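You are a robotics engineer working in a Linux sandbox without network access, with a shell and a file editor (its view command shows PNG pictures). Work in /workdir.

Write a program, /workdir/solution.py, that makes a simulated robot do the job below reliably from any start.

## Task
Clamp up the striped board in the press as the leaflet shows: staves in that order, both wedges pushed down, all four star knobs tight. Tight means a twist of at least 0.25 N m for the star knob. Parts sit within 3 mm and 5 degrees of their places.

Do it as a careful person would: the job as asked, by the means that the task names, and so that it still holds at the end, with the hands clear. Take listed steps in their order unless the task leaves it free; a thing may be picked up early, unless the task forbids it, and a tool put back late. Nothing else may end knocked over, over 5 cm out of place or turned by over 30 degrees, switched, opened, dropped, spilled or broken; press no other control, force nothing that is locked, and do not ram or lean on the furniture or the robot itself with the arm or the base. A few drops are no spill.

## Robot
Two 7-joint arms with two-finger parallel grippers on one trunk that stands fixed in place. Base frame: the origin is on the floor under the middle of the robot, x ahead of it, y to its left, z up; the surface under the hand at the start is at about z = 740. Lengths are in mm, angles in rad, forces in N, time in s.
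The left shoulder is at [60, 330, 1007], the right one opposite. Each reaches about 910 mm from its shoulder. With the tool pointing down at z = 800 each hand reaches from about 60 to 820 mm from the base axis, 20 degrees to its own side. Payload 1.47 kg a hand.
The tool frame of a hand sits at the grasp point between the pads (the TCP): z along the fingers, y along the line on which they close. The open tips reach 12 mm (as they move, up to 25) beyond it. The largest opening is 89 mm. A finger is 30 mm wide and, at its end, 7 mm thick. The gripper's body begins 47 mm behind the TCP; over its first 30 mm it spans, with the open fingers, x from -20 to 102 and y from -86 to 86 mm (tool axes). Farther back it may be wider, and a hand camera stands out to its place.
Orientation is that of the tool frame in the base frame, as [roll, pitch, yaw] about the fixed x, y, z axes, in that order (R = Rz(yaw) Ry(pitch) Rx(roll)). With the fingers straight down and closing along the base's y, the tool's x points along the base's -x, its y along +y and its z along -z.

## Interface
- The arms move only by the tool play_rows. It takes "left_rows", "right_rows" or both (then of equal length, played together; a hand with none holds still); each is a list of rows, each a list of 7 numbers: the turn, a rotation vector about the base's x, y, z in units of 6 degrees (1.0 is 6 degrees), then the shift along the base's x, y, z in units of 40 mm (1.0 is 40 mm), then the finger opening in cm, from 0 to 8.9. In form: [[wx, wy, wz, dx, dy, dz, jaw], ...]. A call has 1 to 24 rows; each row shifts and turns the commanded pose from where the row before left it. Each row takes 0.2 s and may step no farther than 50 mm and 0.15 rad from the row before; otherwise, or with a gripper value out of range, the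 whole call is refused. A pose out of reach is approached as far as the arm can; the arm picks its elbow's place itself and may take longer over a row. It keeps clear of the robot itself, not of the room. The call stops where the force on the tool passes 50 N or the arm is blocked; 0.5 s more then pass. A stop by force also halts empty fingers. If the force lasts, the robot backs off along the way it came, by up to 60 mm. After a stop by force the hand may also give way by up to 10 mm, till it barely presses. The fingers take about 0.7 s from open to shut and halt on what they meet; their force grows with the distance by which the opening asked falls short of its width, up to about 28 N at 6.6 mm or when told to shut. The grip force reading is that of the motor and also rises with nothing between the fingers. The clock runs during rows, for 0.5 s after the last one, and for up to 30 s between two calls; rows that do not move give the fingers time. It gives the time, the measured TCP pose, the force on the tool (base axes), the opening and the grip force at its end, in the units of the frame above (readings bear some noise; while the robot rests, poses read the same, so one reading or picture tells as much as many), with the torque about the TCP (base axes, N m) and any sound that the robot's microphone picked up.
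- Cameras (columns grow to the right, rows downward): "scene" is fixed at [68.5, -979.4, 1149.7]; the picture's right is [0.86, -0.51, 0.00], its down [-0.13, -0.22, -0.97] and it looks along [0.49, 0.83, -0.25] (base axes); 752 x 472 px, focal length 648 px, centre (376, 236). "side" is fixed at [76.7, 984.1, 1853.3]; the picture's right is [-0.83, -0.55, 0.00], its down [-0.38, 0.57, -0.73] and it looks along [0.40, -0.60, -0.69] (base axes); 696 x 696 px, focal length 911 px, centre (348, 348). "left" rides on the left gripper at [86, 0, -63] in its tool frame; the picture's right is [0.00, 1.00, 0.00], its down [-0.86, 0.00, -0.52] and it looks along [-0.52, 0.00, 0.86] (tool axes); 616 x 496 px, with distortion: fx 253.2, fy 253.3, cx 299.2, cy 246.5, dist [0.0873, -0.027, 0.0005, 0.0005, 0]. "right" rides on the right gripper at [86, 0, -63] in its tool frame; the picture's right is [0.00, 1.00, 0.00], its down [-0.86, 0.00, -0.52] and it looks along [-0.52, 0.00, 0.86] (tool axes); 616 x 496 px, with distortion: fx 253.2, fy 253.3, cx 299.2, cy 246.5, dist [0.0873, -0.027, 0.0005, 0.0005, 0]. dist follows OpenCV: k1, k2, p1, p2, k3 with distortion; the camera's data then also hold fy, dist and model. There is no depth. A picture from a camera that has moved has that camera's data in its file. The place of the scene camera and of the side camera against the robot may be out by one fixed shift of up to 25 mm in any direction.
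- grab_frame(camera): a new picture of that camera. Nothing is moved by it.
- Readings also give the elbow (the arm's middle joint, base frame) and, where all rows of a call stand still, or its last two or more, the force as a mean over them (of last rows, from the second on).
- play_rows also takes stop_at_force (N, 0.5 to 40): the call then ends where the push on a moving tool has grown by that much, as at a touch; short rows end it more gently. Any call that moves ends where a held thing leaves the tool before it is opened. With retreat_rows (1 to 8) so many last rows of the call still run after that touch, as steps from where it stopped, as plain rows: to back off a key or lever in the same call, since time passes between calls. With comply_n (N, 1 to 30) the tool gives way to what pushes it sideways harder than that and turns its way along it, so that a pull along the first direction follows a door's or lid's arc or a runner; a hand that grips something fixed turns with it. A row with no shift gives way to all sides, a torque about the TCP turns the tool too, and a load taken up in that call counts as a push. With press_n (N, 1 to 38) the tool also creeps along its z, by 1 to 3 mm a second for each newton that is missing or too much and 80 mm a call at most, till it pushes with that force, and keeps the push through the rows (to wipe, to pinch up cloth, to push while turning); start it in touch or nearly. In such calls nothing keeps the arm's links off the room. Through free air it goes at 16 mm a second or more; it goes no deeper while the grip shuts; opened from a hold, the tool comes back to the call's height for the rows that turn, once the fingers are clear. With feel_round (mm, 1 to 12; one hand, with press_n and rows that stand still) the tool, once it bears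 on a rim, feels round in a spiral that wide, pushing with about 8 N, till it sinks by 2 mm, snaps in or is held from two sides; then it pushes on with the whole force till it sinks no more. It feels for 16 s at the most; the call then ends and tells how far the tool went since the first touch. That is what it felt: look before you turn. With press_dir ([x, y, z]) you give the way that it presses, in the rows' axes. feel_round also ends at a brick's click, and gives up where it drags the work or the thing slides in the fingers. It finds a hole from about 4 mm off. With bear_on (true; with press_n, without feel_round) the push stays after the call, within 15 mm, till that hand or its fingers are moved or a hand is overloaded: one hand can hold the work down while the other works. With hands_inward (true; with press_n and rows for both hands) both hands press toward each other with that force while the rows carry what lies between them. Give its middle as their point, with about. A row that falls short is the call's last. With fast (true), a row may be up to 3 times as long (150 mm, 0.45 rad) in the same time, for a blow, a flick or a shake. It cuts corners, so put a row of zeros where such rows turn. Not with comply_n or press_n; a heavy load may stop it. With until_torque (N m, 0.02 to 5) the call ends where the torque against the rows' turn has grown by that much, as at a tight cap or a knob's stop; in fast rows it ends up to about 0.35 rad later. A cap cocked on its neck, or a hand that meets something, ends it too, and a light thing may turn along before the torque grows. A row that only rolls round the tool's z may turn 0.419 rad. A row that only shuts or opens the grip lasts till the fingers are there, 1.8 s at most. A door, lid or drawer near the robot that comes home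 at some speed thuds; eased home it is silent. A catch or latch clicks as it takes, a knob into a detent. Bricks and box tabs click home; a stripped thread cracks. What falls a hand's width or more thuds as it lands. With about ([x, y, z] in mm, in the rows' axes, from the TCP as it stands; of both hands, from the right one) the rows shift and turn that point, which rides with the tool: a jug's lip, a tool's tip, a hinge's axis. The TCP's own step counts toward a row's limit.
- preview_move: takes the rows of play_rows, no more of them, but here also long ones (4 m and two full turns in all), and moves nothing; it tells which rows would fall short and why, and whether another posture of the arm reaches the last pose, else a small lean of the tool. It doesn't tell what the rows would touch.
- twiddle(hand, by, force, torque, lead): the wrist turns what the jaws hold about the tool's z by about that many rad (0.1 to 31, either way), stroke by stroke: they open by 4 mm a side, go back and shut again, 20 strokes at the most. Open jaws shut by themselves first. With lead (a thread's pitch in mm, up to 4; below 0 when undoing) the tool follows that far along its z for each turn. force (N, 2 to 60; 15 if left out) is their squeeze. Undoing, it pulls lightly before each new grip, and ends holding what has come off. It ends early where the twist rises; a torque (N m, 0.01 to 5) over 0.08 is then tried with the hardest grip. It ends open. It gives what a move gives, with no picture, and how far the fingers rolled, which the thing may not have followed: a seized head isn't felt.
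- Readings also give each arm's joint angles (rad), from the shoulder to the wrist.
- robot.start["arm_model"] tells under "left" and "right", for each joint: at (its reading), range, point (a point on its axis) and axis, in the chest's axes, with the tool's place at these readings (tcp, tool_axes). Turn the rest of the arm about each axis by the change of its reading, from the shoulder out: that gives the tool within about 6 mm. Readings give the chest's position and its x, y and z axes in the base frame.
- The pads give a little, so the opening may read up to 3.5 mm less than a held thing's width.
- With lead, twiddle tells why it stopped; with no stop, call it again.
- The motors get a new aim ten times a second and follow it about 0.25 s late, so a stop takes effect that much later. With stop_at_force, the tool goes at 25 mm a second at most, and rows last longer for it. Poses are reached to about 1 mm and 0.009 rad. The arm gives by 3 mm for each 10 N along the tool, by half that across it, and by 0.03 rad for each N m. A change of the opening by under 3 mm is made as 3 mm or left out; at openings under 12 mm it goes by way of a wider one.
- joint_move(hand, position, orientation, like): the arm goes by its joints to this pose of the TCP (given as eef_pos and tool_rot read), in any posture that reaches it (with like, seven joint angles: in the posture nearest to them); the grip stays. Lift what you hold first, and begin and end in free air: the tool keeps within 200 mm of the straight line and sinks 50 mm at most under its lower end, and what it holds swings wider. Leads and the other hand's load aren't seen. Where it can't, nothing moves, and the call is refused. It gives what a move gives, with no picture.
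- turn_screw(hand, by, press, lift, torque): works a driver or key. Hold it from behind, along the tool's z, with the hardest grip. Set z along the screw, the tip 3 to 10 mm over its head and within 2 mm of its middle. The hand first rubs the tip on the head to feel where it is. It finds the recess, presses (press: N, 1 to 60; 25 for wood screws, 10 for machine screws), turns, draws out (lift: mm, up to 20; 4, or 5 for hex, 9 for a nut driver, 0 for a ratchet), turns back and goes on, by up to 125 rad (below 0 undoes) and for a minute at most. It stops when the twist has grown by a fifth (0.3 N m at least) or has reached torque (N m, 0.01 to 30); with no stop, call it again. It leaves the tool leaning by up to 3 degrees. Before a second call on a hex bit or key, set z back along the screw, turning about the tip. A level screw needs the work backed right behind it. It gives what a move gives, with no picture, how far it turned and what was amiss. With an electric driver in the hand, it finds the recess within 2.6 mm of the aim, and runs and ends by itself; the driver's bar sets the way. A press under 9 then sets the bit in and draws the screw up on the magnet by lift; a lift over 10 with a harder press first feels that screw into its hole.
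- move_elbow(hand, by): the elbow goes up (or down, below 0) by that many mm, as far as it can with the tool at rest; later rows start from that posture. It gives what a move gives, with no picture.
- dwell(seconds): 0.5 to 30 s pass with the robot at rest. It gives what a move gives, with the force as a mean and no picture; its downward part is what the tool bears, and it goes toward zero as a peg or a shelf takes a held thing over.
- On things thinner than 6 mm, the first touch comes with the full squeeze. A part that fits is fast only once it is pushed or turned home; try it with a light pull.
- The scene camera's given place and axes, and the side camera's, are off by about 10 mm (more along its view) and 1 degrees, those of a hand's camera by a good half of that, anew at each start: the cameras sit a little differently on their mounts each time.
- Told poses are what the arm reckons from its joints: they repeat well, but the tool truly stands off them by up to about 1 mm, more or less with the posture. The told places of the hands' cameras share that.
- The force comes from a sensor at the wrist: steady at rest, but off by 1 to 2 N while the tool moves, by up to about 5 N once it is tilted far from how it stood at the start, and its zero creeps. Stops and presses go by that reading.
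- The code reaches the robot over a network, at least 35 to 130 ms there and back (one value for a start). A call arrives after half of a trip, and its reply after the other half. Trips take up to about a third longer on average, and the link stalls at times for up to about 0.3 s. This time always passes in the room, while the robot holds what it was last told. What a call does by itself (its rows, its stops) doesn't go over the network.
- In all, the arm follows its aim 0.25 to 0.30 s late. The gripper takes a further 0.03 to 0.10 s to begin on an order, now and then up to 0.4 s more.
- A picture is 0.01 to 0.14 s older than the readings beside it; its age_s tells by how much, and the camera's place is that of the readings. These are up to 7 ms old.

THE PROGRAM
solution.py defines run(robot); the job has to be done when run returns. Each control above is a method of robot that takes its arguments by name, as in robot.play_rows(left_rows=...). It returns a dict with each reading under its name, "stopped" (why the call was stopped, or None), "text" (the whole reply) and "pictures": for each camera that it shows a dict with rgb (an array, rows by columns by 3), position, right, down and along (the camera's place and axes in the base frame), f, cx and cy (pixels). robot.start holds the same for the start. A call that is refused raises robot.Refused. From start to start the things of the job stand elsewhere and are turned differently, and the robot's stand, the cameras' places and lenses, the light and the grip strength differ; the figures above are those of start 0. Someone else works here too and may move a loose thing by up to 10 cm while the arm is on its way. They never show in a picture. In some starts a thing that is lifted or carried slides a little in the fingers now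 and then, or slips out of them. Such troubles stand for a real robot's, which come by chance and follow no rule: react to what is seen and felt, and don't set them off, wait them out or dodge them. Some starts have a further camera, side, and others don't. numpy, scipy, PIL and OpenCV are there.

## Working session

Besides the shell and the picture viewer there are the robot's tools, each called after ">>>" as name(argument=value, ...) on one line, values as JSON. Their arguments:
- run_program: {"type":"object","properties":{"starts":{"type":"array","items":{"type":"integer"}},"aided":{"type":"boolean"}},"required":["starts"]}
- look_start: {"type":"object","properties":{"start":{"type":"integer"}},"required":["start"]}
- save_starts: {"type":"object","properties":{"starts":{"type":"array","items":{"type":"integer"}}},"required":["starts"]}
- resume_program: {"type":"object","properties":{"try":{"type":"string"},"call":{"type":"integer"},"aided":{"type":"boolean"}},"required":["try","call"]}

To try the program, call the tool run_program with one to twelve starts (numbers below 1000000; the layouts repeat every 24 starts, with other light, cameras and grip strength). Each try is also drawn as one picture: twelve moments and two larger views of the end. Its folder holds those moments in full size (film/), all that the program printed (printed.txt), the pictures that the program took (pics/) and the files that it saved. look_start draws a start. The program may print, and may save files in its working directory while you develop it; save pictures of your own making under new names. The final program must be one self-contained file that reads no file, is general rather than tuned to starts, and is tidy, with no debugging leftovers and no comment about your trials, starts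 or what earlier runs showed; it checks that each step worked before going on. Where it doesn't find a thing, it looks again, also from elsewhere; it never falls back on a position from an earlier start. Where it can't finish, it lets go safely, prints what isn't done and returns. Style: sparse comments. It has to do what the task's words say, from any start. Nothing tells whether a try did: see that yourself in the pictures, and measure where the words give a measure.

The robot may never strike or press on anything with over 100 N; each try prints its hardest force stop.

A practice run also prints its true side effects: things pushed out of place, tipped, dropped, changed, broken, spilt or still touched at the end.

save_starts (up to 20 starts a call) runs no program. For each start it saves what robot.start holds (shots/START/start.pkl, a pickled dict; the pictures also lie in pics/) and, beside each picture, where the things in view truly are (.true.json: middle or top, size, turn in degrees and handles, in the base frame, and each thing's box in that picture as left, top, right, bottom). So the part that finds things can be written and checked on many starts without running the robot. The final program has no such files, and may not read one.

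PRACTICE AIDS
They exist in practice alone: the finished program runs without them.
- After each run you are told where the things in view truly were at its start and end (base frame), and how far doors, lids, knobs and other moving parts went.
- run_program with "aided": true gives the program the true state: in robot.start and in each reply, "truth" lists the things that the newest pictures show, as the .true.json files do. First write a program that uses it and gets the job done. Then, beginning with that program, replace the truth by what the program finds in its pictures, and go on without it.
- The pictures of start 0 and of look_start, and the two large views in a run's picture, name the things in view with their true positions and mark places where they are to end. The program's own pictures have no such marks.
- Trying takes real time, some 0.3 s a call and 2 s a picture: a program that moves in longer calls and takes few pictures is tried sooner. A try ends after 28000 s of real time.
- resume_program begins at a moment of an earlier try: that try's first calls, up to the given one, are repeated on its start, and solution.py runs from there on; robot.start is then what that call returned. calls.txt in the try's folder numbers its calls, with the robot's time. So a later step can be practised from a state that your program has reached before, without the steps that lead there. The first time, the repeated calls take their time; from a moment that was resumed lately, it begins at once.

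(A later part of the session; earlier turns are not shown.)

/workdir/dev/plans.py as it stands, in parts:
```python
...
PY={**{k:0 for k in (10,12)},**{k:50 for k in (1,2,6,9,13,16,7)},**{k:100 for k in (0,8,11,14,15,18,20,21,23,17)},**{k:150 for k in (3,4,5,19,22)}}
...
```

View /workdir/tmp/lf.png

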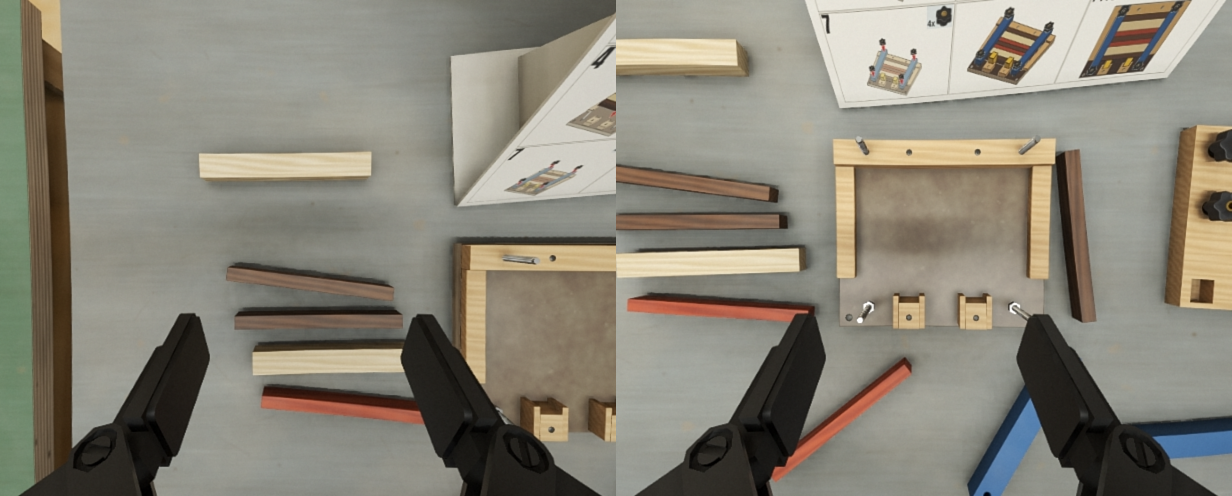

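>>> run_program(starts=[412,413,414,415,416,417,418,419,420,421,422,423])

```text
start 412: the program ran to its end; ended at 1402 s after 889 calls; force stops 0; side effects: none; picture: runs/055_start412/film.png
truly, at the start (base frame, mm): walnut stave middle [706.0, 413.0, 751.0], turned -92.0 degrees; ash stave middle [780.0, 416.0, 751.0], turned 104.0 degrees; padauk stave middle [597.0, 479.0, 751.0], turned -91.0 degrees; walnut stave middle [636.0, 452.0, 751.0], turned -89.0 degrees; padauk stave middle [473.0, 456.0, 751.0], turned -79.0 degrees; ash stave middle [361.0, 194.0, 751.0], turned 115.0 degrees; walnut stave middle [389.0, -226.0, 751.0], turned 96.0 degrees; yellow wedge middle [842.0, -263.0, 765.0], turned 44.0 degrees; blue clamping bar middle [604.0, -31.0, 751.0], turned -101.0 degrees; yellow wedge middle [557.0, -348.0, 765.0], turned 10.0 degrees; blue clamping bar middle [681.0, -103.0, 751.0], turned -89.0 degrees; star knob middle [671.0, -176.0, 771.0], turned -84.0 degrees; star knob middle [678.0, -246.0, 771.0], turned -84.0 degrees; star knob middle [741.0, -169.0, 771.0], turned -84.0 degrees; star knob middle [748.0, -239.0, 771.0], turned -84.0 degrees; cell cover middle [440.0, -760.0, 751.0], turned -90.0 degrees
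truly, at the end (base frame, mm): walnut stave middle [721.0, 149.0, 769.0], turned -90.0 degrees; ash stave middle [617.0, 150.0, 769.0], turned 90.0 degrees; padauk stave middle [640.0, 151.0, 769.0], turned -90.0 degrees; walnut stave middle [657.0, 150.0, 769.0], turned -90.0 degrees; padauk stave middle [674.0, 149.0, 769.0], turned -90.0 degrees; ash stave middle [697.0, 150.0, 769.0], turned 90.0 degrees; walnut stave middle [593.0, 149.0, 769.0], turned 90.0 degrees; yellow wedge middle [568.0, 191.0, 783.0], turned -90.0 degrees; blue clamping bar middle [647.0, 55.0, 791.0], turned -90.0 degrees; yellow wedge middle [568.0, 108.0, 783.0], turned -90.0 degrees; blue clamping bar middle [647.0, 245.0, 791.0], turned -90.0 degrees; star knob middle [549.0, 245.0, 813.0], turned -16.0 degrees; star knob middle [745.0, 245.0, 813.0], turned -15.0 degrees; star knob middle [745.0, 55.0, 813.0], turned -67.0 degrees; star knob middle [549.0, 55.0, 813.0], turned -103.0 degrees; cell cover middle [440.0, -760.0, 751.0], turned -90.0 degrees
The board is clamped up.

start 413: the program ran to its end; ended at 1382 s after 856 calls; force stops 0; side effects: none; picture: runs/055_start413/film.png
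truly, at the start (base frame, mm): walnut stave middle [707.0, 458.0, 751.0], turned -83.0 degrees; ash stave middle [793.0, 372.0, 751.0], turned 98.0 degrees; padauk stave middle [373.0, 317.0, 751.0], turned 11.0 degrees; walnut stave middle [628.0, 442.0, 751.0], turned -85.0 degrees; padauk stave middle [423.0, 523.0, 751.0], turned 157.0 degrees; ash stave middle [573.0, 438.0, 751.0], turned -93.0 degrees; walnut stave middle [352.0, -155.0, 751.0], turned 167.0 degrees; yellow wedge middle [552.0, -122.0, 765.0], turned -93.0 degrees; blue clamping bar middle [425.0, 117.0, 751.0], turned -13.0 degrees; yellow wedge middle [481.0, -42.0, 765.0], turned -148.0 degrees; blue clamping bar middle [684.0, -346.0, 751.0], turned -99.0 degrees; star knob middle [754.0, -179.0, 771.0], turned -99.0 degrees; star knob middle [743.0, -248.0, 771.0], turned -99.0 degrees; star knob middle [823.0, -190.0, 771.0], turned -99.0 degrees; star knob middle [812.0, -260.0, 771.0], turned -99.0 degrees; cell cover middle [440.0, -760.0, 751.0], turned -90.0 degrees
truly, at the end (base frame, mm): walnut stave middle [721.0, 149.0, 769.0], turned -90.0 degrees; ash stave middle [617.0, 150.0, 769.0], turned 90.0 degrees; padauk stave middle [640.0, 150.0, 769.0], turned 90.0 degrees; walnut stave middle [657.0, 150.0, 769.0], turned -90.0 degrees; padauk stave middle [674.0, 149.0, 769.0], turned 90.0 degrees; ash stave middle [697.0, 150.0, 769.0], turned -90.0 degrees; walnut stave middle [593.0, 150.0, 769.0], turned 90.0 degrees; yellow wedge middle [568.0, 107.0, 783.0], turned -90.0 degrees; blue clamping bar middle [648.0, 245.0, 791.0], turned 90.0 degrees; yellow wedge middle [568.0, 191.0, 783.0], turned -90.0 degrees; blue clamping bar middle [647.0, 55.0, 791.0],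 turned -90.0 degrees; star knob middle [745.0, 245.0, 813.0], turned -164.0 degrees; star knob middle [549.0, 55.0, 813.0], turned -92.0 degrees; star knob middle [745.0, 55.0, 813.0], turned -79.0 degrees; star knob middle [549.0, 245.0, 813.0], turned -52.0 degrees; cell cover middle [440.0, -760.0, 751.0], turned -90.0 degrees
The board is clamped up.

start 414: the program ran to its end; ended at 1541 s after 925 calls; force stops 0; side effects: none; picture: runs/055_start414/film.png
truly, at the start (base frame, mm): walnut stave middle [720.0, 390.0, 751.0], turned -75.0 degrees; ash stave middle [809.0, 313.0, 751.0], turned -95.0 degrees; padauk stave middle [533.0, 381.0, 751.0], turned -100.0 degrees; walnut stave middle [658.0, 350.0, 751.0], turned -90.0 degrees; padauk stave middle [374.0, 154.0, 751.0], turned -150.0 degrees; ash stave middle [612.0, 368.0, 751.0], turned -91.0 degrees; walnut stave middle [446.0, -200.0, 751.0], turned 158.0 degrees; yellow wedge middle [841.0, -238.0, 765.0], turned 56.0 degrees; blue clamping bar middle [690.0, -168.0, 751.0], turned -105.0 degrees; yellow wedge middle [404.0, -330.0, 765.0], turned 16.0 degrees; blue clamping bar middle [357.0, 44.0, 751.0], turned -87.0 degrees; star knob middle [739.0, -327.0, 771.0], turned -83.0 degrees; star knob middle [747.0, -397.0, 771.0], turned -83.0 degrees; star knob middle [809.0, -319.0, 771.0], turned -83.0 degrees; star knob middle [817.0, -389.0, 771.0], turned -83.0 degrees; cell cover middle [440.0, -860.0, 751.0], turned -90.0 degrees
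truly, at the end (base frame, mm): walnut stave middle [721.0, 51.0, 769.0], turned 90.0 degrees; ash stave middle [617.0, 51.0, 769.0], turned -90.0 degrees; padauk stave middle [674.0, 49.0, 769.0], turned -90.0 degrees; walnut stave middle [657.0, 49.0, 769.0], turned -90.0 degrees; padauk stave middle [640.0, 49.0, 769.0], turned 90.0 degrees; ash stave middle [697.0, 50.0, 769.0], turned -90.0 degrees; walnut stave middle [593.0, 51.0, 769.0], turned 90.0 degrees; yellow wedge middle [568.0, 92.0, 783.0], turned -90.0 degrees; blue clamping bar middle [647.0, -44.0, 791.0], turned -90.0 degrees; yellow wedge middle [568.0, 8.0, 783.0], turned -90.0 degrees; blue clamping bar middle [648.0, 145.0, 791.0], turned -90.0 degrees; star knob middle [549.0, -45.0, 813.0], turned -24.0 degrees; star knob middle [549.0, 145.0, 813.0], turned 113.0 degrees; star knob middle [745.0, 145.0, 813.0], turned -96.0 degrees; star knob middle [745.0, -45.0, 813.0], turned -71.0 degrees; cell cover middle [440.0, -860.0, 751.0], turned -90.0 degrees
lay stave 3 (padauk): the padauk slipped out
The board is clamped up.

start 415: the program ran to its end; ended at 1524 s after 926 calls; force stops 0; side effects: none; picture: runs/055_start415/film.png
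truly, at the start (base frame, mm): walnut stave middle [759.0, 337.0, 751.0], turned -89.0 degrees; ash stave middle [857.0, 372.0, 751.0], turned -76.0 degrees; padauk stave middle [558.0, 336.0, 751.0], turned -88.0 degrees; walnut stave middle [716.0, 334.0, 751.0], turned -90.0 degrees; padauk stave middle [412.0, 280.0, 751.0], turned -68.0 degrees; ash stave middle [608.0, 338.0, 751.0], turned -92.0 degrees; walnut stave middle [373.0, 42.0, 751.0], turned -107.0 degrees; yellow wedge middle [520.0, -255.0, 765.0], turned -5.0 degrees; blue clamping bar middle [691.0, -143.0, 751.0], turned -84.0 degrees; yellow wedge middle [547.0, -432.0, 765.0], turned 71.0 degrees; blue clamping bar middle [425.0, -231.0, 751.0], turned 165.0 degrees; star knob middle [685.0, -222.0, 771.0], turned -87.0 degrees; star knob middle [689.0, -292.0, 771.0], turned -87.0 degrees; star knob middle [755.0, -218.0, 771.0], turned -87.0 degrees; star knob middle [759.0, -288.0, 771.0], turned -87.0 degrees; cell cover middle [440.0, -860.0, 751.0], turned -90.0 degrees
truly, at the end (base frame, mm): walnut stave middle [657.0, 48.0, 769.0], turned -90.0 degrees; ash stave middle [617.0, 50.0, 769.0], turned 90.0 degrees; padauk stave middle [674.0, 50.0, 769.0], turned -90.0 degrees; walnut stave middle [721.0, 50.0, 769.0], turned -90.0 degrees; padauk stave middle [640.0, 50.0, 769.0], turned -90.0 degrees; ash stave middle [697.0, 50.0, 769.0], turned -90.0 degrees; walnut stave middle [593.0, 51.0, 769.0], turned -90.0 degrees; yellow wedge middle [568.0, 8.0, 783.0], turned -90.0 degrees; blue clamping bar middle [647.0, -44.0, 791.0], turned -90.0 degrees; yellow wedge middle [568.0, 93.0, 783.0], turned -90.0 degrees; blue clamping bar middle [648.0, 145.0, 791.0], turned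 -90.0 degrees; star knob middle [745.0, 145.0, 813.0], turned -121.0 degrees; star knob middle [549.0, 145.0, 813.0], turned 86.0 degrees; star knob middle [745.0, -45.0, 813.0], turned -166.0 degrees; star knob middle [549.0, -45.0, 813.0], turned 71.0 degrees; cell cover middle [440.0, -860.0, 751.0], turned -90.0 degrees
lay stave 1 (walnut): the fingers did not close on the walnut
put on a back knob: the knob cannot be set in its place as it is held
The board is clamped up.

start 416: the program ran to its end; ended at 1399 s after 905 calls; force stops 0; side effects: none; picture: runs/055_start416/film.png
truly, at the start (base frame, mm): walnut stave middle [490.0, 368.0, 751.0], turned 98.0 degrees; ash stave middle [802.0, 445.0, 751.0], turned 62.0 degrees; padauk stave middle [553.0, 408.0, 751.0], turned -86.0 degrees; walnut stave middle [679.0, 383.0, 751.0], turned -78.0 degrees; padauk stave middle [369.0, 343.0, 751.0], turned -119.0 degrees; ash stave middle [610.0, 406.0, 751.0], turned -93.0 degrees; walnut stave middle [466.0, -234.0, 751.0], turned 21.0 degrees; yellow wedge middle [444.0, 44.0, 765.0], turned 45.0 degrees; blue clamping bar middle [693.0, -93.0, 751.0], turned -84.0 degrees; yellow wedge middle [626.0, -394.0, 765.0], turned -142.0 degrees; blue clamping bar middle [670.0, -154.0, 751.0], turned -90.0 degrees; star knob middle [762.0, -233.0, 771.0], turned -83.0 degrees; star knob middle [770.0, -303.0, 771.0], turned -83.0 degrees; star knob middle [832.0, -225.0, 771.0], turned -83.0 degrees; star knob middle [840.0, -295.0, 771.0], turned -83.0 degrees; cell cover middle [440.0, -810.0, 751.0], turned -90.0 degrees
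truly, at the end (base frame, mm): walnut stave middle [657.0, 99.0, 769.0], turned 90.0 degrees; ash stave middle [617.0, 99.0, 769.0], turned -90.0 degrees; padauk stave middle [674.0, 99.0, 769.0], turned -90.0 degrees; walnut stave middle [721.0, 99.0, 769.0], turned -90.0 degrees; padauk stave middle [640.0, 100.0, 769.0], turned -90.0 degrees; ash stave middle [697.0, 100.0, 769.0], turned -90.0 degrees; walnut stave middle [593.0, 101.0, 769.0], turned -90.0 degrees; yellow wedge middle [568.0, 143.0, 783.0], turned -90.0 degrees; blue clamping bar middle [647.0, 6.0, 791.0], turned -90.0 degrees; yellow wedge middle [568.0, 59.0, 783.0], turned -90.0 degrees; blue clamping bar middle [647.0, 195.0, 791.0], turned -90.0 degrees; star knob middle [549.0, 5.0, 813.0], turned 50.0 degrees; star knob middle [549.0, 195.0, 813.0], turned -67.0 degrees; star knob middle [745.0, 5.0, 813.0], turned -90.0 degrees; star knob middle [745.0, 195.0, 813.0], turned 169.0 degrees; cell cover middle [440.0, -810.0, 751.0], turned -90.0 degrees
The board is clamped up.

start 417: the program ran to its end; ended at 1444 s after 912 calls; force stops 0; side effects: none; picture: runs/055_start417/film.png
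truly, at the start (base frame, mm): walnut stave middle [769.0, 321.0, 751.0], turned -108.0 degrees; ash stave middle [913.0, 338.0, 751.0], turned -48.0 degrees; padauk stave middle [390.0, 222.0, 751.0], turned 77.0 degrees; walnut stave middle [608.0, 341.0, 751.0], turned 97.0 degrees; padauk stave middle [505.0, 350.0, 751.0], turned -90.0 degrees; ash stave middle [463.0, 156.0, 751.0], turned -91.0 degrees; walnut stave middle [408.0, -229.0, 751.0], turned 152.0 degrees; yellow wedge middle [438.0, -88.0, 765.0], turned -83.0 degrees; blue clamping bar middle [635.0, -134.0, 751.0], turned -92.0 degrees; yellow wedge middle [679.0, -213.0, 765.0], turned 108.0 degrees; blue clamping bar middle [604.0, -490.0, 751.0], turned 53.0 degrees; star knob middle [690.0, -290.0, 771.0], turned -90.0 degrees; star knob middle [690.0, -360.0, 771.0], turned -90.0 degrees; star knob middle [760.0, -290.0, 771.0], turned -90.0 degrees; star knob middle [760.0, -360.0, 771.0], turned -90.0 degrees; cell cover middle [440.0, -860.0, 751.0], turned -90.0 degrees
truly, at the end (base frame, mm): walnut stave middle [657.0, 49.0, 769.0], turned -90.0 degrees; ash stave middle [617.0, 49.0, 769.0], turned -90.0 degrees; padauk stave middle [640.0, 49.0, 769.0], turned -90.0 degrees; walnut stave middle [721.0, 50.0, 769.0], turned -90.0 degrees; padauk stave middle [674.0, 49.0, 769.0], turned -90.0 degrees; ash stave middle [697.0, 50.0, 769.0], turned -90.0 degrees; walnut stave middle [593.0, 51.0, 769.0], turned 90.0 degrees; yellow wedge middle [568.0, 8.0, 783.0], turned -90.0 degrees; blue clamping bar middle [647.0, -44.0, 791.0], turned -90.0 degrees; yellow wedge middle [568.0, 93.0, 783.0], turned -90.0 degrees; blue clamping bar middle [648.0, 145.0, 791.0], turned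 90.0 degrees; star knob middle [549.0, 145.0, 813.0], turned 57.0 degrees; star knob middle [745.0, 145.0, 813.0], turned -78.0 degrees; star knob middle [745.0, -45.0, 813.0], turned -55.0 degrees; star knob middle [549.0, -45.0, 813.0], turned 97.0 degrees; cell cover middle [440.0, -860.0, 751.0], turned -90.0 degrees
lay stave 1 (walnut): the fingers did not close on the walnut
lay stave 1 (walnut): the walnut is not in its place
The board is clamped up.

start 418: the program ran to its end; ended at 1518 s after 936 calls; force stops 0; side effects: none; picture: runs/055_start418/film.png
truly, at the start (base frame, mm): walnut stave middle [710.0, 305.0, 751.0], turned -92.0 degrees; ash stave middle [754.0, 279.0, 751.0], turned -90.0 degrees; padauk stave middle [563.0, 423.0, 751.0], turned -122.0 degrees; walnut stave middle [900.0, 337.0, 751.0], turned 94.0 degrees; padauk stave middle [380.0, 139.0, 751.0], turned 91.0 degrees; ash stave middle [569.0, 189.0, 751.0], turned 21.0 degrees; walnut stave middle [379.0, -337.0, 751.0], turned -23.0 degrees; yellow wedge middle [892.0, -388.0, 765.0], turned -76.0 degrees; blue clamping bar middle [584.0, -174.0, 751.0], turned -102.0 degrees; yellow wedge middle [461.0, -96.0, 765.0], turned -62.0 degrees; blue clamping bar middle [676.0, -253.0, 751.0], turned -86.0 degrees; star knob middle [691.0, -326.0, 771.0], turned -90.0 degrees; star knob middle [690.0, -396.0, 771.0], turned -90.0 degrees; star knob middle [761.0, -327.0, 771.0], turned -90.0 degrees; star knob middle [760.0, -397.0, 771.0], turned -90.0 degrees; cell cover middle [440.0, -910.0, 751.0], turned -90.0 degrees
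truly, at the end (base frame, mm): walnut stave middle [657.0, -2.0, 769.0], turned -90.0 degrees; ash stave middle [617.0, -1.0, 769.0], turned 90.0 degrees; padauk stave middle [674.0, -1.0, 769.0], turned 90.0 degrees; walnut stave middle [593.0, 1.0, 769.0], turned 90.0 degrees; padauk stave middle [640.0, 1.0, 769.0], turned 90.0 degrees; ash stave middle [697.0, 1.0, 769.0], turned 90.0 degrees; walnut stave middle [721.0, 1.0, 769.0], turned -90.0 degrees; yellow wedge middle [568.0, 42.0, 783.0], turned -90.0 degrees; blue clamping bar middle [647.0, 94.0, 791.0], turned -90.0 degrees; yellow wedge middle [568.0, -42.0, 783.0], turned -90.0 degrees; blue clamping bar middle [646.0, -94.0, 791.0], turned -90.0 degrees; star knob middle [549.0, 95.0, 813.0], turned 167.0 degrees; star knob middle [745.0, 95.0, 813.0], turned 146.0 degrees; star knob middle [549.0, -95.0, 813.0], turned 8.0 degrees; star knob middle [745.0, -95.0, 813.0], turned -135.0 degrees; cell cover middle [440.0, -910.0, 751.0], turned -90.0 degrees
lay stave 7 (walnut): the walnut cannot be set in its place as it is held
The board is clamped up.

start 419: the program ran to its end; ended at 1436 s after 952 calls; force stops 0; side effects: none; picture: runs/055_start419/film.png
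truly, at the start (base frame, mm): walnut stave middle [724.0, 383.0, 751.0], turned 95.0 degrees; ash stave middle [908.0, 421.0, 751.0], turned 12.0 degrees; padauk stave middle [403.0, 416.0, 751.0], turned -71.0 degrees; walnut stave middle [654.0, 406.0, 751.0], turned -88.0 degrees; padauk stave middle [491.0, 503.0, 751.0], turned 93.0 degrees; ash stave middle [582.0, 435.0, 751.0], turned -101.0 degrees; walnut stave middle [364.0, -240.0, 751.0], turned -63.0 degrees; yellow wedge middle [701.0, -406.0, 765.0], turned 33.0 degrees; blue clamping bar middle [389.0, 42.0, 751.0], turned -125.0 degrees; yellow wedge middle [461.0, -265.0, 765.0], turned 145.0 degrees; blue clamping bar middle [572.0, -98.0, 751.0], turned -81.0 degrees; star knob middle [700.0, -245.0, 771.0], turned -91.0 degrees; star knob middle [699.0, -315.0, 771.0], turned -91.0 degrees; star knob middle [770.0, -246.0, 771.0], turned -91.0 degrees; star knob middle [769.0, -316.0, 771.0], turned -91.0 degrees; cell cover middle [440.0, -810.0, 751.0], turned -90.0 degrees
truly, at the end (base frame, mm): walnut stave middle [721.0, 99.0, 769.0], turned 90.0 degrees; ash stave middle [617.0, 99.0, 769.0], turned 90.0 degrees; padauk stave middle [640.0, 98.0, 769.0], turned -90.0 degrees; walnut stave middle [657.0, 100.0, 769.0], turned -90.0 degrees; padauk stave middle [674.0, 99.0, 769.0], turned 90.0 degrees; ash stave middle [697.0, 100.0, 769.0], turned -90.0 degrees; walnut stave middle [593.0, 100.0, 769.0], turned -90.0 degrees; yellow wedge middle [568.0, 58.0, 783.0], turned -90.0 degrees; blue clamping bar middle [648.0, 194.0, 791.0], turned -90.0 degrees; yellow wedge middle [568.0, 143.0, 783.0], turned -90.0 degrees; blue clamping bar middle [648.0, 6.0, 791.0], turned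 -90.0 degrees; star knob middle [549.0, 5.0, 813.0], turned -71.0 degrees; star knob middle [745.0, 195.0, 813.0], turned 132.0 degrees; star knob middle [745.0, 5.0, 813.0], turned -78.0 degrees; star knob middle [549.0, 195.0, 813.0], turned -143.0 degrees; cell cover middle [440.0, -810.0, 751.0], turned -90.0 degrees
The board is clamped up.

start 420: the program ran to its end; ended at 1740 s after 1100 calls; force stops 0; side effects: none; picture: runs/055_start420/film.png
truly, at the start (base frame, mm): walnut stave middle [622.0, 154.0, 751.0], turned 2.0 degrees; ash stave middle [838.0, 355.0, 751.0], turned 17.0 degrees; padauk stave middle [357.0, 313.0, 751.0], turned 174.0 degrees; walnut stave middle [665.0, 324.0, 751.0], turned -86.0 degrees; padauk stave middle [380.0, 117.0, 751.0], turned -103.0 degrees; ash stave middle [608.0, 315.0, 751.0], turned -91.0 degrees; walnut stave middle [411.0, -408.0, 751.0], turned -84.0 degrees; yellow wedge middle [465.0, -126.0, 765.0], turned -45.0 degrees; blue clamping bar middle [637.0, -195.0, 751.0], turned -84.0 degrees; yellow wedge middle [352.0, -104.0, 765.0], turned 47.0 degrees; blue clamping bar middle [698.0, -275.0, 751.0], turned -97.0 degrees; star knob middle [732.0, -373.0, 771.0], turned -76.0 degrees; star knob middle [750.0, -440.0, 771.0], turned -76.0 degrees; star knob middle [800.0, -355.0, 771.0], turned -76.0 degrees; star knob middle [818.0, -423.0, 771.0], turned -76.0 degrees; knob holder middle [729.0, -410.0, 755.0], turned -76.0 degrees
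truly, at the end (base frame, mm): walnut stave middle [593.0, 0.0, 769.0], turned -90.0 degrees; ash stave middle [617.0, -1.0, 769.0], turned -90.0 degrees; padauk stave middle [640.0, -1.0, 769.0], turned 90.0 degrees; walnut stave middle [721.0, -1.0, 769.0], turned 90.0 degrees; padauk stave middle [674.0, -1.0, 769.0], turned -90.0 degrees; ash stave middle [697.0, -1.0, 769.0], turned -90.0 degrees; walnut stave middle [657.0, 0.0, 769.0], turned 90.0 degrees; yellow wedge middle [568.0, -42.0, 783.0], turned -90.0 degrees; blue clamping bar middle [648.0, 95.0, 791.0], turned -90.0 degrees; yellow wedge middle [568.0, 42.0, 783.0], turned -90.0 degrees; blue clamping bar middle [648.0, -95.0, 791.0], turned -90.0 degrees; star knob middle [745.0, 95.0, 813.0], turned -132.0 degrees; star knob middle [549.0, -95.0, 813.0], turned 7.0 degrees; star knob middle [745.0, -95.0, 813.0], turned -46.0 degrees; star knob middle [549.0, 95.0, 813.0], turned 84.0 degrees; cell cover middle [440.0, -910.0, 751.0], turned -90.0 degrees
put on a front knob: the knob slipped out
The board is clamped up.

start 421: the program ran to its end; ended at 1449 s after 895 calls; force stops 0; side effects: none; picture: runs/055_start421/film.png
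truly, at the start (base frame, mm): walnut stave middle [704.0, 338.0, 751.0], turned -85.0 degrees; ash stave middle [821.0, 435.0, 751.0], turned -94.0 degrees; padauk stave middle [524.0, 433.0, 751.0], turned -93.0 degrees; walnut stave middle [658.0, 350.0, 751.0], turned -90.0 degrees; padauk stave middle [428.0, 280.0, 751.0], turned 72.0 degrees; ash stave middle [593.0, 388.0, 751.0], turned -102.0 degrees; walnut stave middle [351.0, -165.0, 751.0], turned 142.0 degrees; yellow wedge middle [581.0, -129.0, 765.0], turned -110.0 degrees; blue clamping bar middle [850.0, -305.0, 751.0], turned -2.0 degrees; yellow wedge middle [635.0, -395.0, 765.0], turned -98.0 degrees; blue clamping bar middle [692.0, -190.0, 751.0], turned -85.0 degrees; star knob middle [663.0, -264.0, 771.0], turned -88.0 degrees; star knob middle [665.0, -334.0, 771.0], turned -88.0 degrees; star knob middle [733.0, -262.0, 771.0], turned -88.0 degrees; star knob middle [735.0, -332.0, 771.0], turned -88.0 degrees; knob holder middle [652.0, -300.0, 755.0], turned -88.0 degrees
truly, at the end (base frame, mm): walnut stave middle [721.0, 49.0, 769.0], turned 90.0 degrees; ash stave middle [617.0, 49.0, 769.0], turned -90.0 degrees; padauk stave middle [674.0, 48.0, 769.0], turned -90.0 degrees; walnut stave middle [657.0, 48.0, 769.0], turned -90.0 degrees; padauk stave middle [640.0, 49.0, 769.0], turned -90.0 degrees; ash stave middle [697.0, 51.0, 769.0], turned -90.0 degrees; walnut stave middle [593.0, 51.0, 769.0], turned 90.0 degrees; yellow wedge middle [568.0, 93.0, 783.0], turned -90.0 degrees; blue clamping bar middle [648.0, 145.0, 791.0], turned 90.0 degrees; yellow wedge middle [568.0, 8.0, 783.0], turned -90.0 degrees; blue clamping bar middle [648.0, -44.0, 791.0], turned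 -90.0 degrees; star knob middle [745.0, 145.0, 813.0], turned -65.0 degrees; star knob middle [549.0, 145.0, 813.0], turned 134.0 degrees; star knob middle [745.0, -45.0, 813.0], turned -86.0 degrees; star knob middle [549.0, -45.0, 813.0], turned -80.0 degrees; cell cover middle [440.0, -860.0, 751.0], turned -90.0 degrees
The board is clamped up.

start 422: the program ran to its end; ended at 1637 s after 1068 calls; force stops 0; side effects: none; picture: runs/055_start422/film.png
truly, at the start (base frame, mm): walnut stave middle [756.0, 400.0, 751.0], turned -90.0 degrees; ash stave middle [878.0, 486.0, 751.0], turned 42.0 degrees; padauk stave middle [731.0, 263.0, 751.0], turned 1.0 degrees; walnut stave middle [660.0, 532.0, 751.0], turned 83.0 degrees; padauk stave middle [560.0, 403.0, 751.0], turned -109.0 degrees; ash stave middle [447.0, 381.0, 751.0], turned -70.0 degrees; walnut stave middle [428.0, -67.0, 751.0], turned -17.0 degrees; yellow wedge middle [896.0, -258.0, 765.0], turned 115.0 degrees; blue clamping bar middle [497.0, 133.0, 751.0], turned 155.0 degrees; yellow wedge middle [715.0, -106.0, 765.0], turned 15.0 degrees; blue clamping bar middle [732.0, -416.0, 751.0], turned -68.0 degrees; star knob middle [646.0, -217.0, 771.0], turned -75.0 degrees; star knob middle [664.0, -285.0, 771.0], turned -75.0 degrees; star knob middle [713.0, -199.0, 771.0], turned -75.0 degrees; star knob middle [732.0, -266.0, 771.0], turned -75.0 degrees; cell cover middle [490.0, -810.0, 751.0], turned -90.0 degrees
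truly, at the end (base frame, mm): walnut stave middle [771.0, 98.0, 769.0], turned 90.0 degrees; ash stave middle [667.0, 100.0, 769.0], turned -90.0 degrees; padauk stave middle [690.0, 99.0, 769.0], turned 90.0 degrees; walnut stave middle [707.0, 99.0, 769.0], turned 90.0 degrees; padauk stave middle [724.0, 99.0, 769.0], turned -90.0 degrees; ash stave middle [747.0, 99.0, 769.0], turned -90.0 degrees; walnut stave middle [643.0, 99.0, 769.0], turned -90.0 degrees; yellow wedge middle [618.0, 142.0, 783.0], turned -90.0 degrees; blue clamping bar middle [698.0, 195.0, 791.0], turned -90.0 degrees; yellow wedge middle [618.0, 57.0, 783.0], turned -90.0 degrees; blue clamping bar middle [697.0, 5.0, 791.0], turned -90.0 degrees; star knob middle [795.0, 195.0, 813.0], turned -35.0 degrees; star knob middle [599.0, 195.0, 813.0], turned 145.0 degrees; star knob middle [795.0, 5.0, 813.0], turned 161.0 degrees; star knob middle [599.0, 5.0, 813.0], turned 13.0 degrees; cell cover middle [490.0, -810.0, 751.0], turned -90.0 degrees
lay stave 6 (ash): the ash slipped out
The board is clamped up.

start 423: the program ran to its end; ended at 1508 s after 888 calls; force stops 0; side effects: none; picture: runs/055_start423/film.png
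truly, at the start (base frame, mm): walnut stave middle [706.0, 400.0, 751.0], turned -90.0 degrees; ash stave middle [752.0, 380.0, 751.0], turned -88.0 degrees; padauk stave middle [814.0, 381.0, 751.0], turned -90.0 degrees; walnut stave middle [657.0, 416.0, 751.0], turned 89.0 degrees; padauk stave middle [387.0, 424.0, 751.0], turned -23.0 degrees; ash stave middle [603.0, 405.0, 751.0], turned -89.0 degrees; walnut stave middle [489.0, -228.0, 751.0], turned -86.0 degrees; yellow wedge middle [776.0, -80.0, 765.0], turned -74.0 degrees; blue clamping bar middle [426.0, -144.0, 751.0], turned 172.0 degrees; yellow wedge middle [841.0, -369.0, 765.0], turned 155.0 degrees; blue clamping bar middle [650.0, -136.0, 751.0], turned -89.0 degrees; star knob middle [680.0, -229.0, 771.0], turned -90.0 degrees; star knob middle [680.0, -299.0, 771.0], turned -90.0 degrees; star knob middle [750.0, -228.0, 771.0], turned -90.0 degrees; star knob middle [750.0, -298.0, 771.0], turned -90.0 degrees; knob holder middle [668.0, -264.0, 755.0], turned -90.0 degrees
truly, at the end (base frame, mm): walnut stave middle [657.0, 99.0, 769.0], turned -90.0 degrees; ash stave middle [617.0, 99.0, 769.0], turned 90.0 degrees; padauk stave middle [640.0, 101.0, 769.0], turned -90.0 degrees; walnut stave middle [721.0, 101.0, 769.0], turned 90.0 degrees; padauk stave middle [674.0, 100.0, 769.0], turned -90.0 degrees; ash stave middle [697.0, 99.0, 769.0], turned -90.0 degrees; walnut stave middle [593.0, 101.0, 769.0], turned -90.0 degrees; yellow wedge middle [568.0, 59.0, 783.0], turned -90.0 degrees; blue clamping bar middle [646.0, 195.0, 791.0], turned -90.0 degrees; yellow wedge middle [568.0, 142.0, 783.0], turned -90.0 degrees; blue clamping bar middle [648.0, 6.0, 791.0],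 turned -90.0 degrees; star knob middle [745.0, 195.0, 813.0], turned -33.0 degrees; star knob middle [549.0, 195.0, 813.0], turned -66.0 degrees; star knob middle [745.0, 5.0, 813.0], turned -75.0 degrees; star knob middle [549.0, 5.0, 813.0], turned 47.0 degrees; cell cover middle [440.0, -810.0, 751.0], turned -90.0 degrees
The board is clamped up.
```

```bash
cd /workdir; cat dev/probe_tight.py; tail -2 runs/055_start420/calls.txt runs/055_start415/calls.txt; cmp solution.py tmp/solution_v6.py && echo same
```

```text
import sys; sys.path[:0]=['/workdir/src','/workdir/dev']
from harness import *
import e_job as M
from e_job import *
import plans
def run(robot):
    N=int(os.getcwd().split('start')[-1].split('_')[0])%24
    s0=pickle.load(open('/workdir/shots/0/start.pkl','rb'))
    p=start(robot,M); p.start={**s0,**robot.start}
    job=H.job=M.Job(p); px=780 if N==14 else 730; py=plans.PY[N]
    job.press=Thing(PRESS,flat(px,py,TABLE)); job.things=[job.press,Thing(LEAFLET,flat(px+85,py,TABLE))]
    for y in BAR_Y: job.things.append(Thing(BAR,job.in_press(BAR_X,y,BED+33)))
    wedges=[Thing(WEDGE,job.in_press(-162,s,44)) for s in SLOTS]; job.things+=wedges
    knobs=[Thing(KNOB,job.in_press(x,y,THREAD_SEAT)) for y in BAR_Y for x in STUD_X[::-1]]; job.things+=knobs
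    for knob in knobs:
        arm,tool,span=job.arc(knob); job.use(arm); job.travel(arm,raised(tool,40),50); job.descend(arm,tool)
        zero,yaw=arm.read('wrist_torque')[2],arm.coordinates(arm.pose,arm.twist(arm.pose))[3]; arm.grip(0); out=[]
        for i in range(14):
            arm.go(swung(arm.target,knob.at,-0.02),pause=1)
            t=arm.read('wrist_torque')[2]-zero
            out.append('%.1f:%.2f'%(np.degrees(wrap(yaw-arm.coordinates(arm.pose)[3])),t))
            if t>0.4: break
        print(knob.at[:2],'deg:Nm',*out); arm.grip(50); arm.rise(45)
    for w in wedges: job.press_down(w)
    job.park(job.active)
sametail: option used in invalid context -- 2
```

```bash
cd /workdir; tail -n 1 runs/055_start420/calls.txt; tail -n 1 runs/055_start415/calls.txt; cp dev/probe_tight.py solution.py; sed -i "s/^    for w in wedges: job.press_down(w)$//" solution.py; python - <<'EOF'
import sys; sys.path[:0]=['src','dev']
import plans; print(plans.PY[420%24], plans.PY[415%24])
EOF
```

```text
1100 1740.1 s play_rows
926 1523.5 s play_rows
0 50
```

>>> resume_program(try="055_start420", call=1100)

```text
start 420: the program ran to its end; ended at 1875 s after 90 calls; force stops 0; side effects: none; picture: runs/056_start420/film.png
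truly, at the start (base frame, mm): walnut stave middle [622.0, 154.0, 751.0], turned 2.0 degrees; ash stave middle [838.0, 355.0, 751.0], turned 17.0 degrees; padauk stave middle [357.0, 313.0, 751.0], turned 174.0 degrees; walnut stave middle [665.0, 324.0, 751.0], turned -86.0 degrees; padauk stave middle [380.0, 117.0, 751.0], turned -103.0 degrees; ash stave middle [608.0, 315.0, 751.0], turned -91.0 degrees; walnut stave middle [411.0, -408.0, 751.0], turned -84.0 degrees; yellow wedge middle [465.0, -126.0, 765.0], turned -45.0 degrees; blue clamping bar middle [637.0, -195.0, 751.0], turned -84.0 degrees; yellow wedge middle [352.0, -104.0, 765.0], turned 47.0 degrees; blue clamping bar middle [698.0, -275.0, 751.0], turned -97.0 degrees; star knob middle [732.0, -373.0, 771.0], turned -76.0 degrees; star knob middle [750.0, -440.0, 771.0], turned -76.0 degrees; star knob middle [800.0, -355.0, 771.0], turned -76.0 degrees; star knob middle [818.0, -423.0, 771.0], turned -76.0 degrees; knob holder middle [729.0, -410.0, 755.0], turned -76.0 degrees
truly, at the end (base frame, mm): walnut stave middle [593.0, 0.0, 769.0], turned -90.0 degrees; ash stave middle [617.0, -1.0, 769.0], turned -90.0 degrees; padauk stave middle [640.0, -1.0, 769.0], turned 90.0 degrees; walnut stave middle [721.0, -1.0, 769.0], turned 90.0 degrees; padauk stave middle [674.0, -1.0, 769.0], turned -90.0 degrees; ash stave middle [697.0, -1.0, 769.0], turned -90.0 degrees; walnut stave middle [657.0, 0.0, 769.0], turned 90.0 degrees; yellow wedge middle [568.0, -42.0, 784.0], turned -90.0 degrees; blue clamping bar middle [648.0, 95.0, 791.0], turned -90.0 degrees; yellow wedge middle [568.0, 43.0, 784.0], turned -90.0 degrees; blue clamping bar middle [648.0, -95.0, 791.0], turned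 -90.0 degrees; star knob middle [745.0, 95.0, 813.0], turned -133.0 degrees; star knob middle [549.0, -95.0, 813.0], turned 7.0 degrees; star knob middle [745.0, -95.0, 813.0], turned -47.0 degrees; star knob middle [549.0, 95.0, 813.0], turned 83.0 degrees; cell cover middle [440.0, -910.0, 751.0], turned -90.0 degrees
[549. -95.] deg:Nm 1.2:0.18 2.2:0.19 3.5:0.21 4.6:0.17 6.1:-0.16 7.1:0.00 8.1:0.09 9.3:0.08 10.2:0.16 11.3:0.25 12.5:0.35 13.7:0.30 14.5:0.34 15.4:0.34
[745. -95.] deg:Nm 1.0:-0.02 2.3:-0.04 3.2:-0.03 4.2:0.27 5.3:0.28 6.2:0.38 7.4:0.41
[549.  95.] deg:Nm 0.5:0.21 1.7:0.26 2.8:0.23 4.0:0.19 5.3:0.06 6.5:0.22 7.3:0.17 8.6:0.14 9.9:0.14 11.3:-0.03 12.2:0.11 13.7:0.05 14.7:0.01 15.5:0.25
[745.  95.] deg:Nm 0.5:0.37 1.6:0.34 2.7:0.29 4.1:0.28 5.3:0.28 6.5:0.31 7.7:0.24 8.9:0.15 10.2:0.26 11.3:0.21 12.4:0.15 13.7:0.17 14.5:0.12 15.8:0.18
```

>>> resume_program(try="055_start415", call=926)

```text
start 415: the program ran to its end; ended at 1654 s after 86 calls; force stops 0; side effects: none; picture: runs/057_start415/film.png
truly, at the start (base frame, mm): walnut stave middle [759.0, 337.0, 751.0], turned -89.0 degrees; ash stave middle [857.0, 372.0, 751.0], turned -76.0 degrees; padauk stave middle [558.0, 336.0, 751.0], turned -88.0 degrees; walnut stave middle [716.0, 334.0, 751.0], turned -90.0 degrees; padauk stave middle [412.0, 280.0, 751.0], turned -68.0 degrees; ash stave middle [608.0, 338.0, 751.0], turned -92.0 degrees; walnut stave middle [373.0, 42.0, 751.0], turned -107.0 degrees; yellow wedge middle [520.0, -255.0, 765.0], turned -5.0 degrees; blue clamping bar middle [691.0, -143.0, 751.0], turned -84.0 degrees; yellow wedge middle [547.0, -432.0, 765.0], turned 71.0 degrees; blue clamping bar middle [425.0, -231.0, 751.0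], turned 165.0 degrees; star knob middle [685.0, -222.0, 771.0], turned -87.0 degrees; star knob middle [689.0, -292.0, 771.0], turned -87.0 degrees; star knob middle [755.0, -218.0, 771.0], turned -87.0 degrees; star knob middle [759.0, -288.0, 771.0], turned -87.0 degrees; cell cover middle [440.0, -860.0, 751.0], turned -90.0 degrees
truly, at the end (base frame, mm): walnut stave middle [657.0, 48.0, 769.0], turned -90.0 degrees; ash stave middle [617.0, 50.0, 769.0], turned 90.0 degrees; padauk stave middle [674.0, 50.0, 769.0], turned -90.0 degrees; walnut stave middle [721.0, 50.0, 769.0], turned -90.0 degrees; padauk stave middle [640.0, 50.0, 769.0], turned -90.0 degrees; ash stave middle [697.0, 50.0, 769.0], turned -90.0 degrees; walnut stave middle [593.0, 51.0, 769.0], turned -90.0 degrees; yellow wedge middle [568.0, 8.0, 784.0], turned -90.0 degrees; blue clamping bar middle [647.0, -44.0, 791.0], turned -90.0 degrees; yellow wedge middle [568.0, 93.0, 784.0], turned -90.0 degrees; blue clamping bar middle [648.0, 145.0, 791.0], turned -90.0 degrees; star knob middle [745.0, 145.0, 813.0], turned -121.0 degrees; star knob middle [549.0, 145.0, 813.0], turned 85.0 degrees; star knob middle [745.0, -45.0, 813.0], turned -166.0 degrees; star knob middle [549.0, -45.0, 813.0], turned 70.0 degrees; cell cover middle [440.0, -860.0, 751.0], turned -90.0 degrees
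[549. -45.] deg:Nm 0.7:0.21 1.9:0.15 3.1:0.15 4.3:0.17 5.6:0.18 6.9:0.11 8.1:0.11 9.0:0.15 9.8:0.30 11.2:0.16 12.3:0.42
[745. -45.] deg:Nm 0.6:0.39 1.6:0.21 3.2:0.24 3.9:0.23 5.3:0.16 6.6:0.09 7.9:0.15 8.9:0.23 10.3:0.14 11.1:0.06 12.6:0.17 13.6:0.10 15.0:0.05 16.1:0.05
[549. 145.] deg:Nm 0.5:0.25 1.9:0.33 2.9:0.28 4.0:0.32 5.2:0.24 6.3:0.19 7.6:0.13 9.3:0.00 10.0:0.22 11.3:0.19 12.5:0.19 13.4:0.12 14.9:-0.05 15.9:0.04
[745. 145.] deg:Nm 0.4:0.32 1.8:0.29 2.7:0.27 4.1:0.24 5.3:0.23 6.4:0.21 7.6:0.23 9.0:0.19 10.1:0.12 11.2:0.06 12.1:-0.13 13.5:0.25 14.2:0.26 15.2:0.23
```

```bash
cd /workdir; cp tmp/solution_v6.py solution.py; ls -d runs/*start304*; for d in runs/*start304*; do echo == $d; cat $d/printed.txt | cut -c1-300 | tail -8; done; echo; grep -v "grab" runs/056_start420/log.txt | sed -n 1,40p | cut -c1-150
```

```text
runs/025_start304
runs/026_start304
runs/030_start304
== runs/025_start304
lay stave 7 (walnut): the walnut cannot be reached
The board is clamped up.
== runs/026_start304
[549. -45.] deg:Nm 0.6:0.20 2.3:0.02 3.3:0.01 4.1:0.13 5.1:0.43
[745. -45.] deg:Nm 0.2:0.57
[549. 145.] deg:Nm 0.5:0.29 1.4:0.37 2.4:0.46
[745. 145.] deg:Nm 0.6:0.51
== runs/030_start304
done

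   0    0.0 travel left 999.20 0 <549.0 -95.0 873.9 y94.0 t0.0>
   1 1745.8   . l 23 <550.1 -95.4 874.6 y93.8 t0.3> F [-0.2 -0.7 -0.4] T 0.10 -0.06 -0.02 g 50.0   
   2 1746.6   . l 1 <550.1 -95.2 865.0 y93.8 t0.3> F [-0.2 -0.4 -0.4] T 0.07 -0.05 -0.03 g 50.0   
   3 1747.5   . l 1 <548.6 -94.9 863.4 y93.8 t0.3> F [-0.2 -0.4 -0.4] T 0.08 -0.04 -0.02 g 50.0   
   3 1747.5 settle [-0.4  0.1 -0.5] [-0.4 -0.5 -0.1]
   4 1749.3   . l 6 <548.7 -95.0 833.7 y94.3 t0.2> F [ 0.1 -0.2 -0.4] T 0.04 0.00 -0.02 g 50.0  {'stop_at_force': 6} 
   5 1750.8   . l 1 <548.7 -95.0 833.7 y94.3 t0.2> F [-0.7  0.4 -0.2] T 0.01 -0.07 -0.06 g 37.7   
   6 1751.8   . l 2 <548.7 -95.0 833.5 y93.1 t0.1> F [-0.1 -0.3 -0.5] T 0.02 0.02 0.16 g 37.1   
   7 1752.8   . l 2 <548.7 -95.0 833.4 y92.1 t0.1> F [-0.5 -0.1 -0.5] T 0.03 -0.03 0.17 g 37.1   
   8 1753.9   . l 2 <548.7 -95.0 833.2 y90.8 t0.1> F [ 0.4 -1.  -0.4] T 0.05 -0.07 0.19 g 37.1   
   9 1754.9   . l 2 <548.9 -95.0 832.9 y89.7 t0.1> F [-0.3 -0.4 -0.7] T 0.08 -0.11 0.15 g 37.1   
  10 1756.7   . l 2 <548.9 -94.8 832.9 y88.2 t0.2> F [-2.   1.8 -2.2] T 0.05 -0.17 -0.18 g 37.1   
  11 1757.7   . l 2 <548.9 -95.1 832.9 y87.2 t0.3> F [-2.2  2.1 -2.7] T 0.06 0.12 -0.02 g 36.7   
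  12 1758.7   . l 2 <548.9 -95.1 832.9 y86.2 t0.1> F [ 0.1  0.  -5.2] T 0.00 -0.05 0.07 g 36.7   
  13 1759.8   . l 2 <548.9 -95.1 833.0 y85.0 t0.1> F [-0.6  0.1 -4.5] T 0.05 -0.01 0.06 g 36.7   
  14 1760.8   . l 2 <548.9 -95.0 833.0 y84.1 t0.1> F [-0.1 -0.2 -4.5] T 0.05 0.21 0.14 g 36.4   
  15 1761.8   . l 2 <548.9 -95.1 833.1 y83.0 t0.1> F [ 0.3 -1.3 -6. ] T 0.01 -0.15 0.23 g 36.4   
  16 1762.8   . l 2 <549.0 -94.9 833.1 y81.8 t0.1> F [-0.1 -1.  -5.3] T 0.04 -0.13 0.33 g 36.4   
  17 1763.8   . l 2 <549.0 -95.2 833.1 y80.6 t0.2> F [-2.9  1.3 -3.1] T -0.02 -0.33 0.28 g 36.4   
  18 1765.1   . l 2 <549.0 -95.3 833.1 y79.8 t0.2> F [-1.7  0.2 -1.4] T 0.16 0.11 0.32 g 36.4   
  19 1766.1   . l 2 <548.9 -95.3 833.1 y78.9 t0.2> F [-1.3  0.1 -1.4] T 0.13 0.09 0.32 g 36.4   
  20 1767.9   . l 1 <549.2 -95.1 833.7 y77.8 t0.2> F [-0.2 -0.3 -0.3] T 0.05 -0.05 -0.02 g 49.6   
  21 1769.3   . l 3 <549.2 -95.2 878.9 y77.8 t0.2> F [-0.2 -0.1 -0.5] T 0.04 -0.04 -0.02 g 49.6   
  21 1769.3 travel left 1000.00 0 <410.0 610.1 1000.0 y34.4 t0.0>
  22 1774.8   . l 23 <410.2 611.1 999.8 y34.4 t0.1> F [-0.2 -0.2 -0.4] T 0.05 -0.04 -0.02 g 88.4   
  23 1776.2   . r 4 <409.8 -611.0 1059.6 y-34.4 t0.1> F [-1.3 -1.   0.7] T 0.17 -0.19 0.02 g 88.7   
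  24 1777.5   . r 0 <409.0 -603.6 1008.1 y-34.5 t7.1> F [-1.4 -0.8  1.6] T 0.14 -0.25 -0.01 g 88.7  {'hand': 'right'} 
  25 1778.7   . r 0 <401.5 -598.4 982.2 y-35.1 t11.3> F [-1.6 -0.7  1.4] T 0.14 -0.29 -0.02 g 88.7  {'hand': 'right'} 
  26 1779.9   . r 0 <393.1 -595.7 981.4 y-36.2 t12.4> F [-1.5 -0.9  1.4] T 0.17 -0.27 -0.03 g 88.7  {'hand': 'right'} 
  27 1781.1   . r 0 <386.0 -593.0 1001.4 y-37.7 t10.9> F [-1.4 -0.8  1.4] T 0.17 -0.24 -0.01 g 88.7  {'hand': 'right'} 
  28 1782.3   . r 0 <379.5 -587.2 1029.7 y-38.4 t6.4> F [-1.2 -0.7  1.2] T 0.14 -0.19 0.02 g 88.7  {'hand': 'right'} 
  29 1783.5   . r 0 <372.1 -580.7 1056.7 y-38.9 t2.6> F [-2.1 -0.8  1.2] T 0.14 -0.30 0.02 g 88.7  {'hand': 'right'} 
  29 1783.5 travel right 1056.70 0 <745.2 -98.4 875.2 y93.9 t12.0>
  30 1790.1   . r 24 <746.7 -99.1 876.5 y94.0 t11.6> F [-1.6 -1.   1.2] T 0.14 -0.24 -0.03 g 50.0   
  31 1791.7   . r 1 <746.3 -98.4 865.2 y94.0 t11.6> F [-1.5 -0.8  1.4] T 0.10 -0.23 -0.04 g 50.0   
  32 1792.5   . r 1 <745.6 -97.5 865.4 y93.9 t12.0> F [-1.4 -0.8  1.2] T 0.10 -0.21 -0.03 g 50.0   
  33 1793.3   . r 1 <744.9 -98.1 865.4 y93.9 t12.0> F [-1.4 -1.1  1.5] T 0.13 -0.20 -0.02 g 50.0   
  33 1793.3 settle [-0.3  0.3  0.2] [ 0.  -0.1  0.4]
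  34 1795.2   . r 6 <744.9 -98.6 834.6 y93.9 t12.0> F [-1.4 -0.9  1.2] T 0.13 -0.21 -0.03 g 50.0  {'stop_at_force': 6} 
  35 1796.9   . r 1 <745.4 -99.3 835.4 y93.8 t12.1> F [ 1.6 -1.8  1.6] T 0.02 -0.04 -0.09 g 36.7   
```

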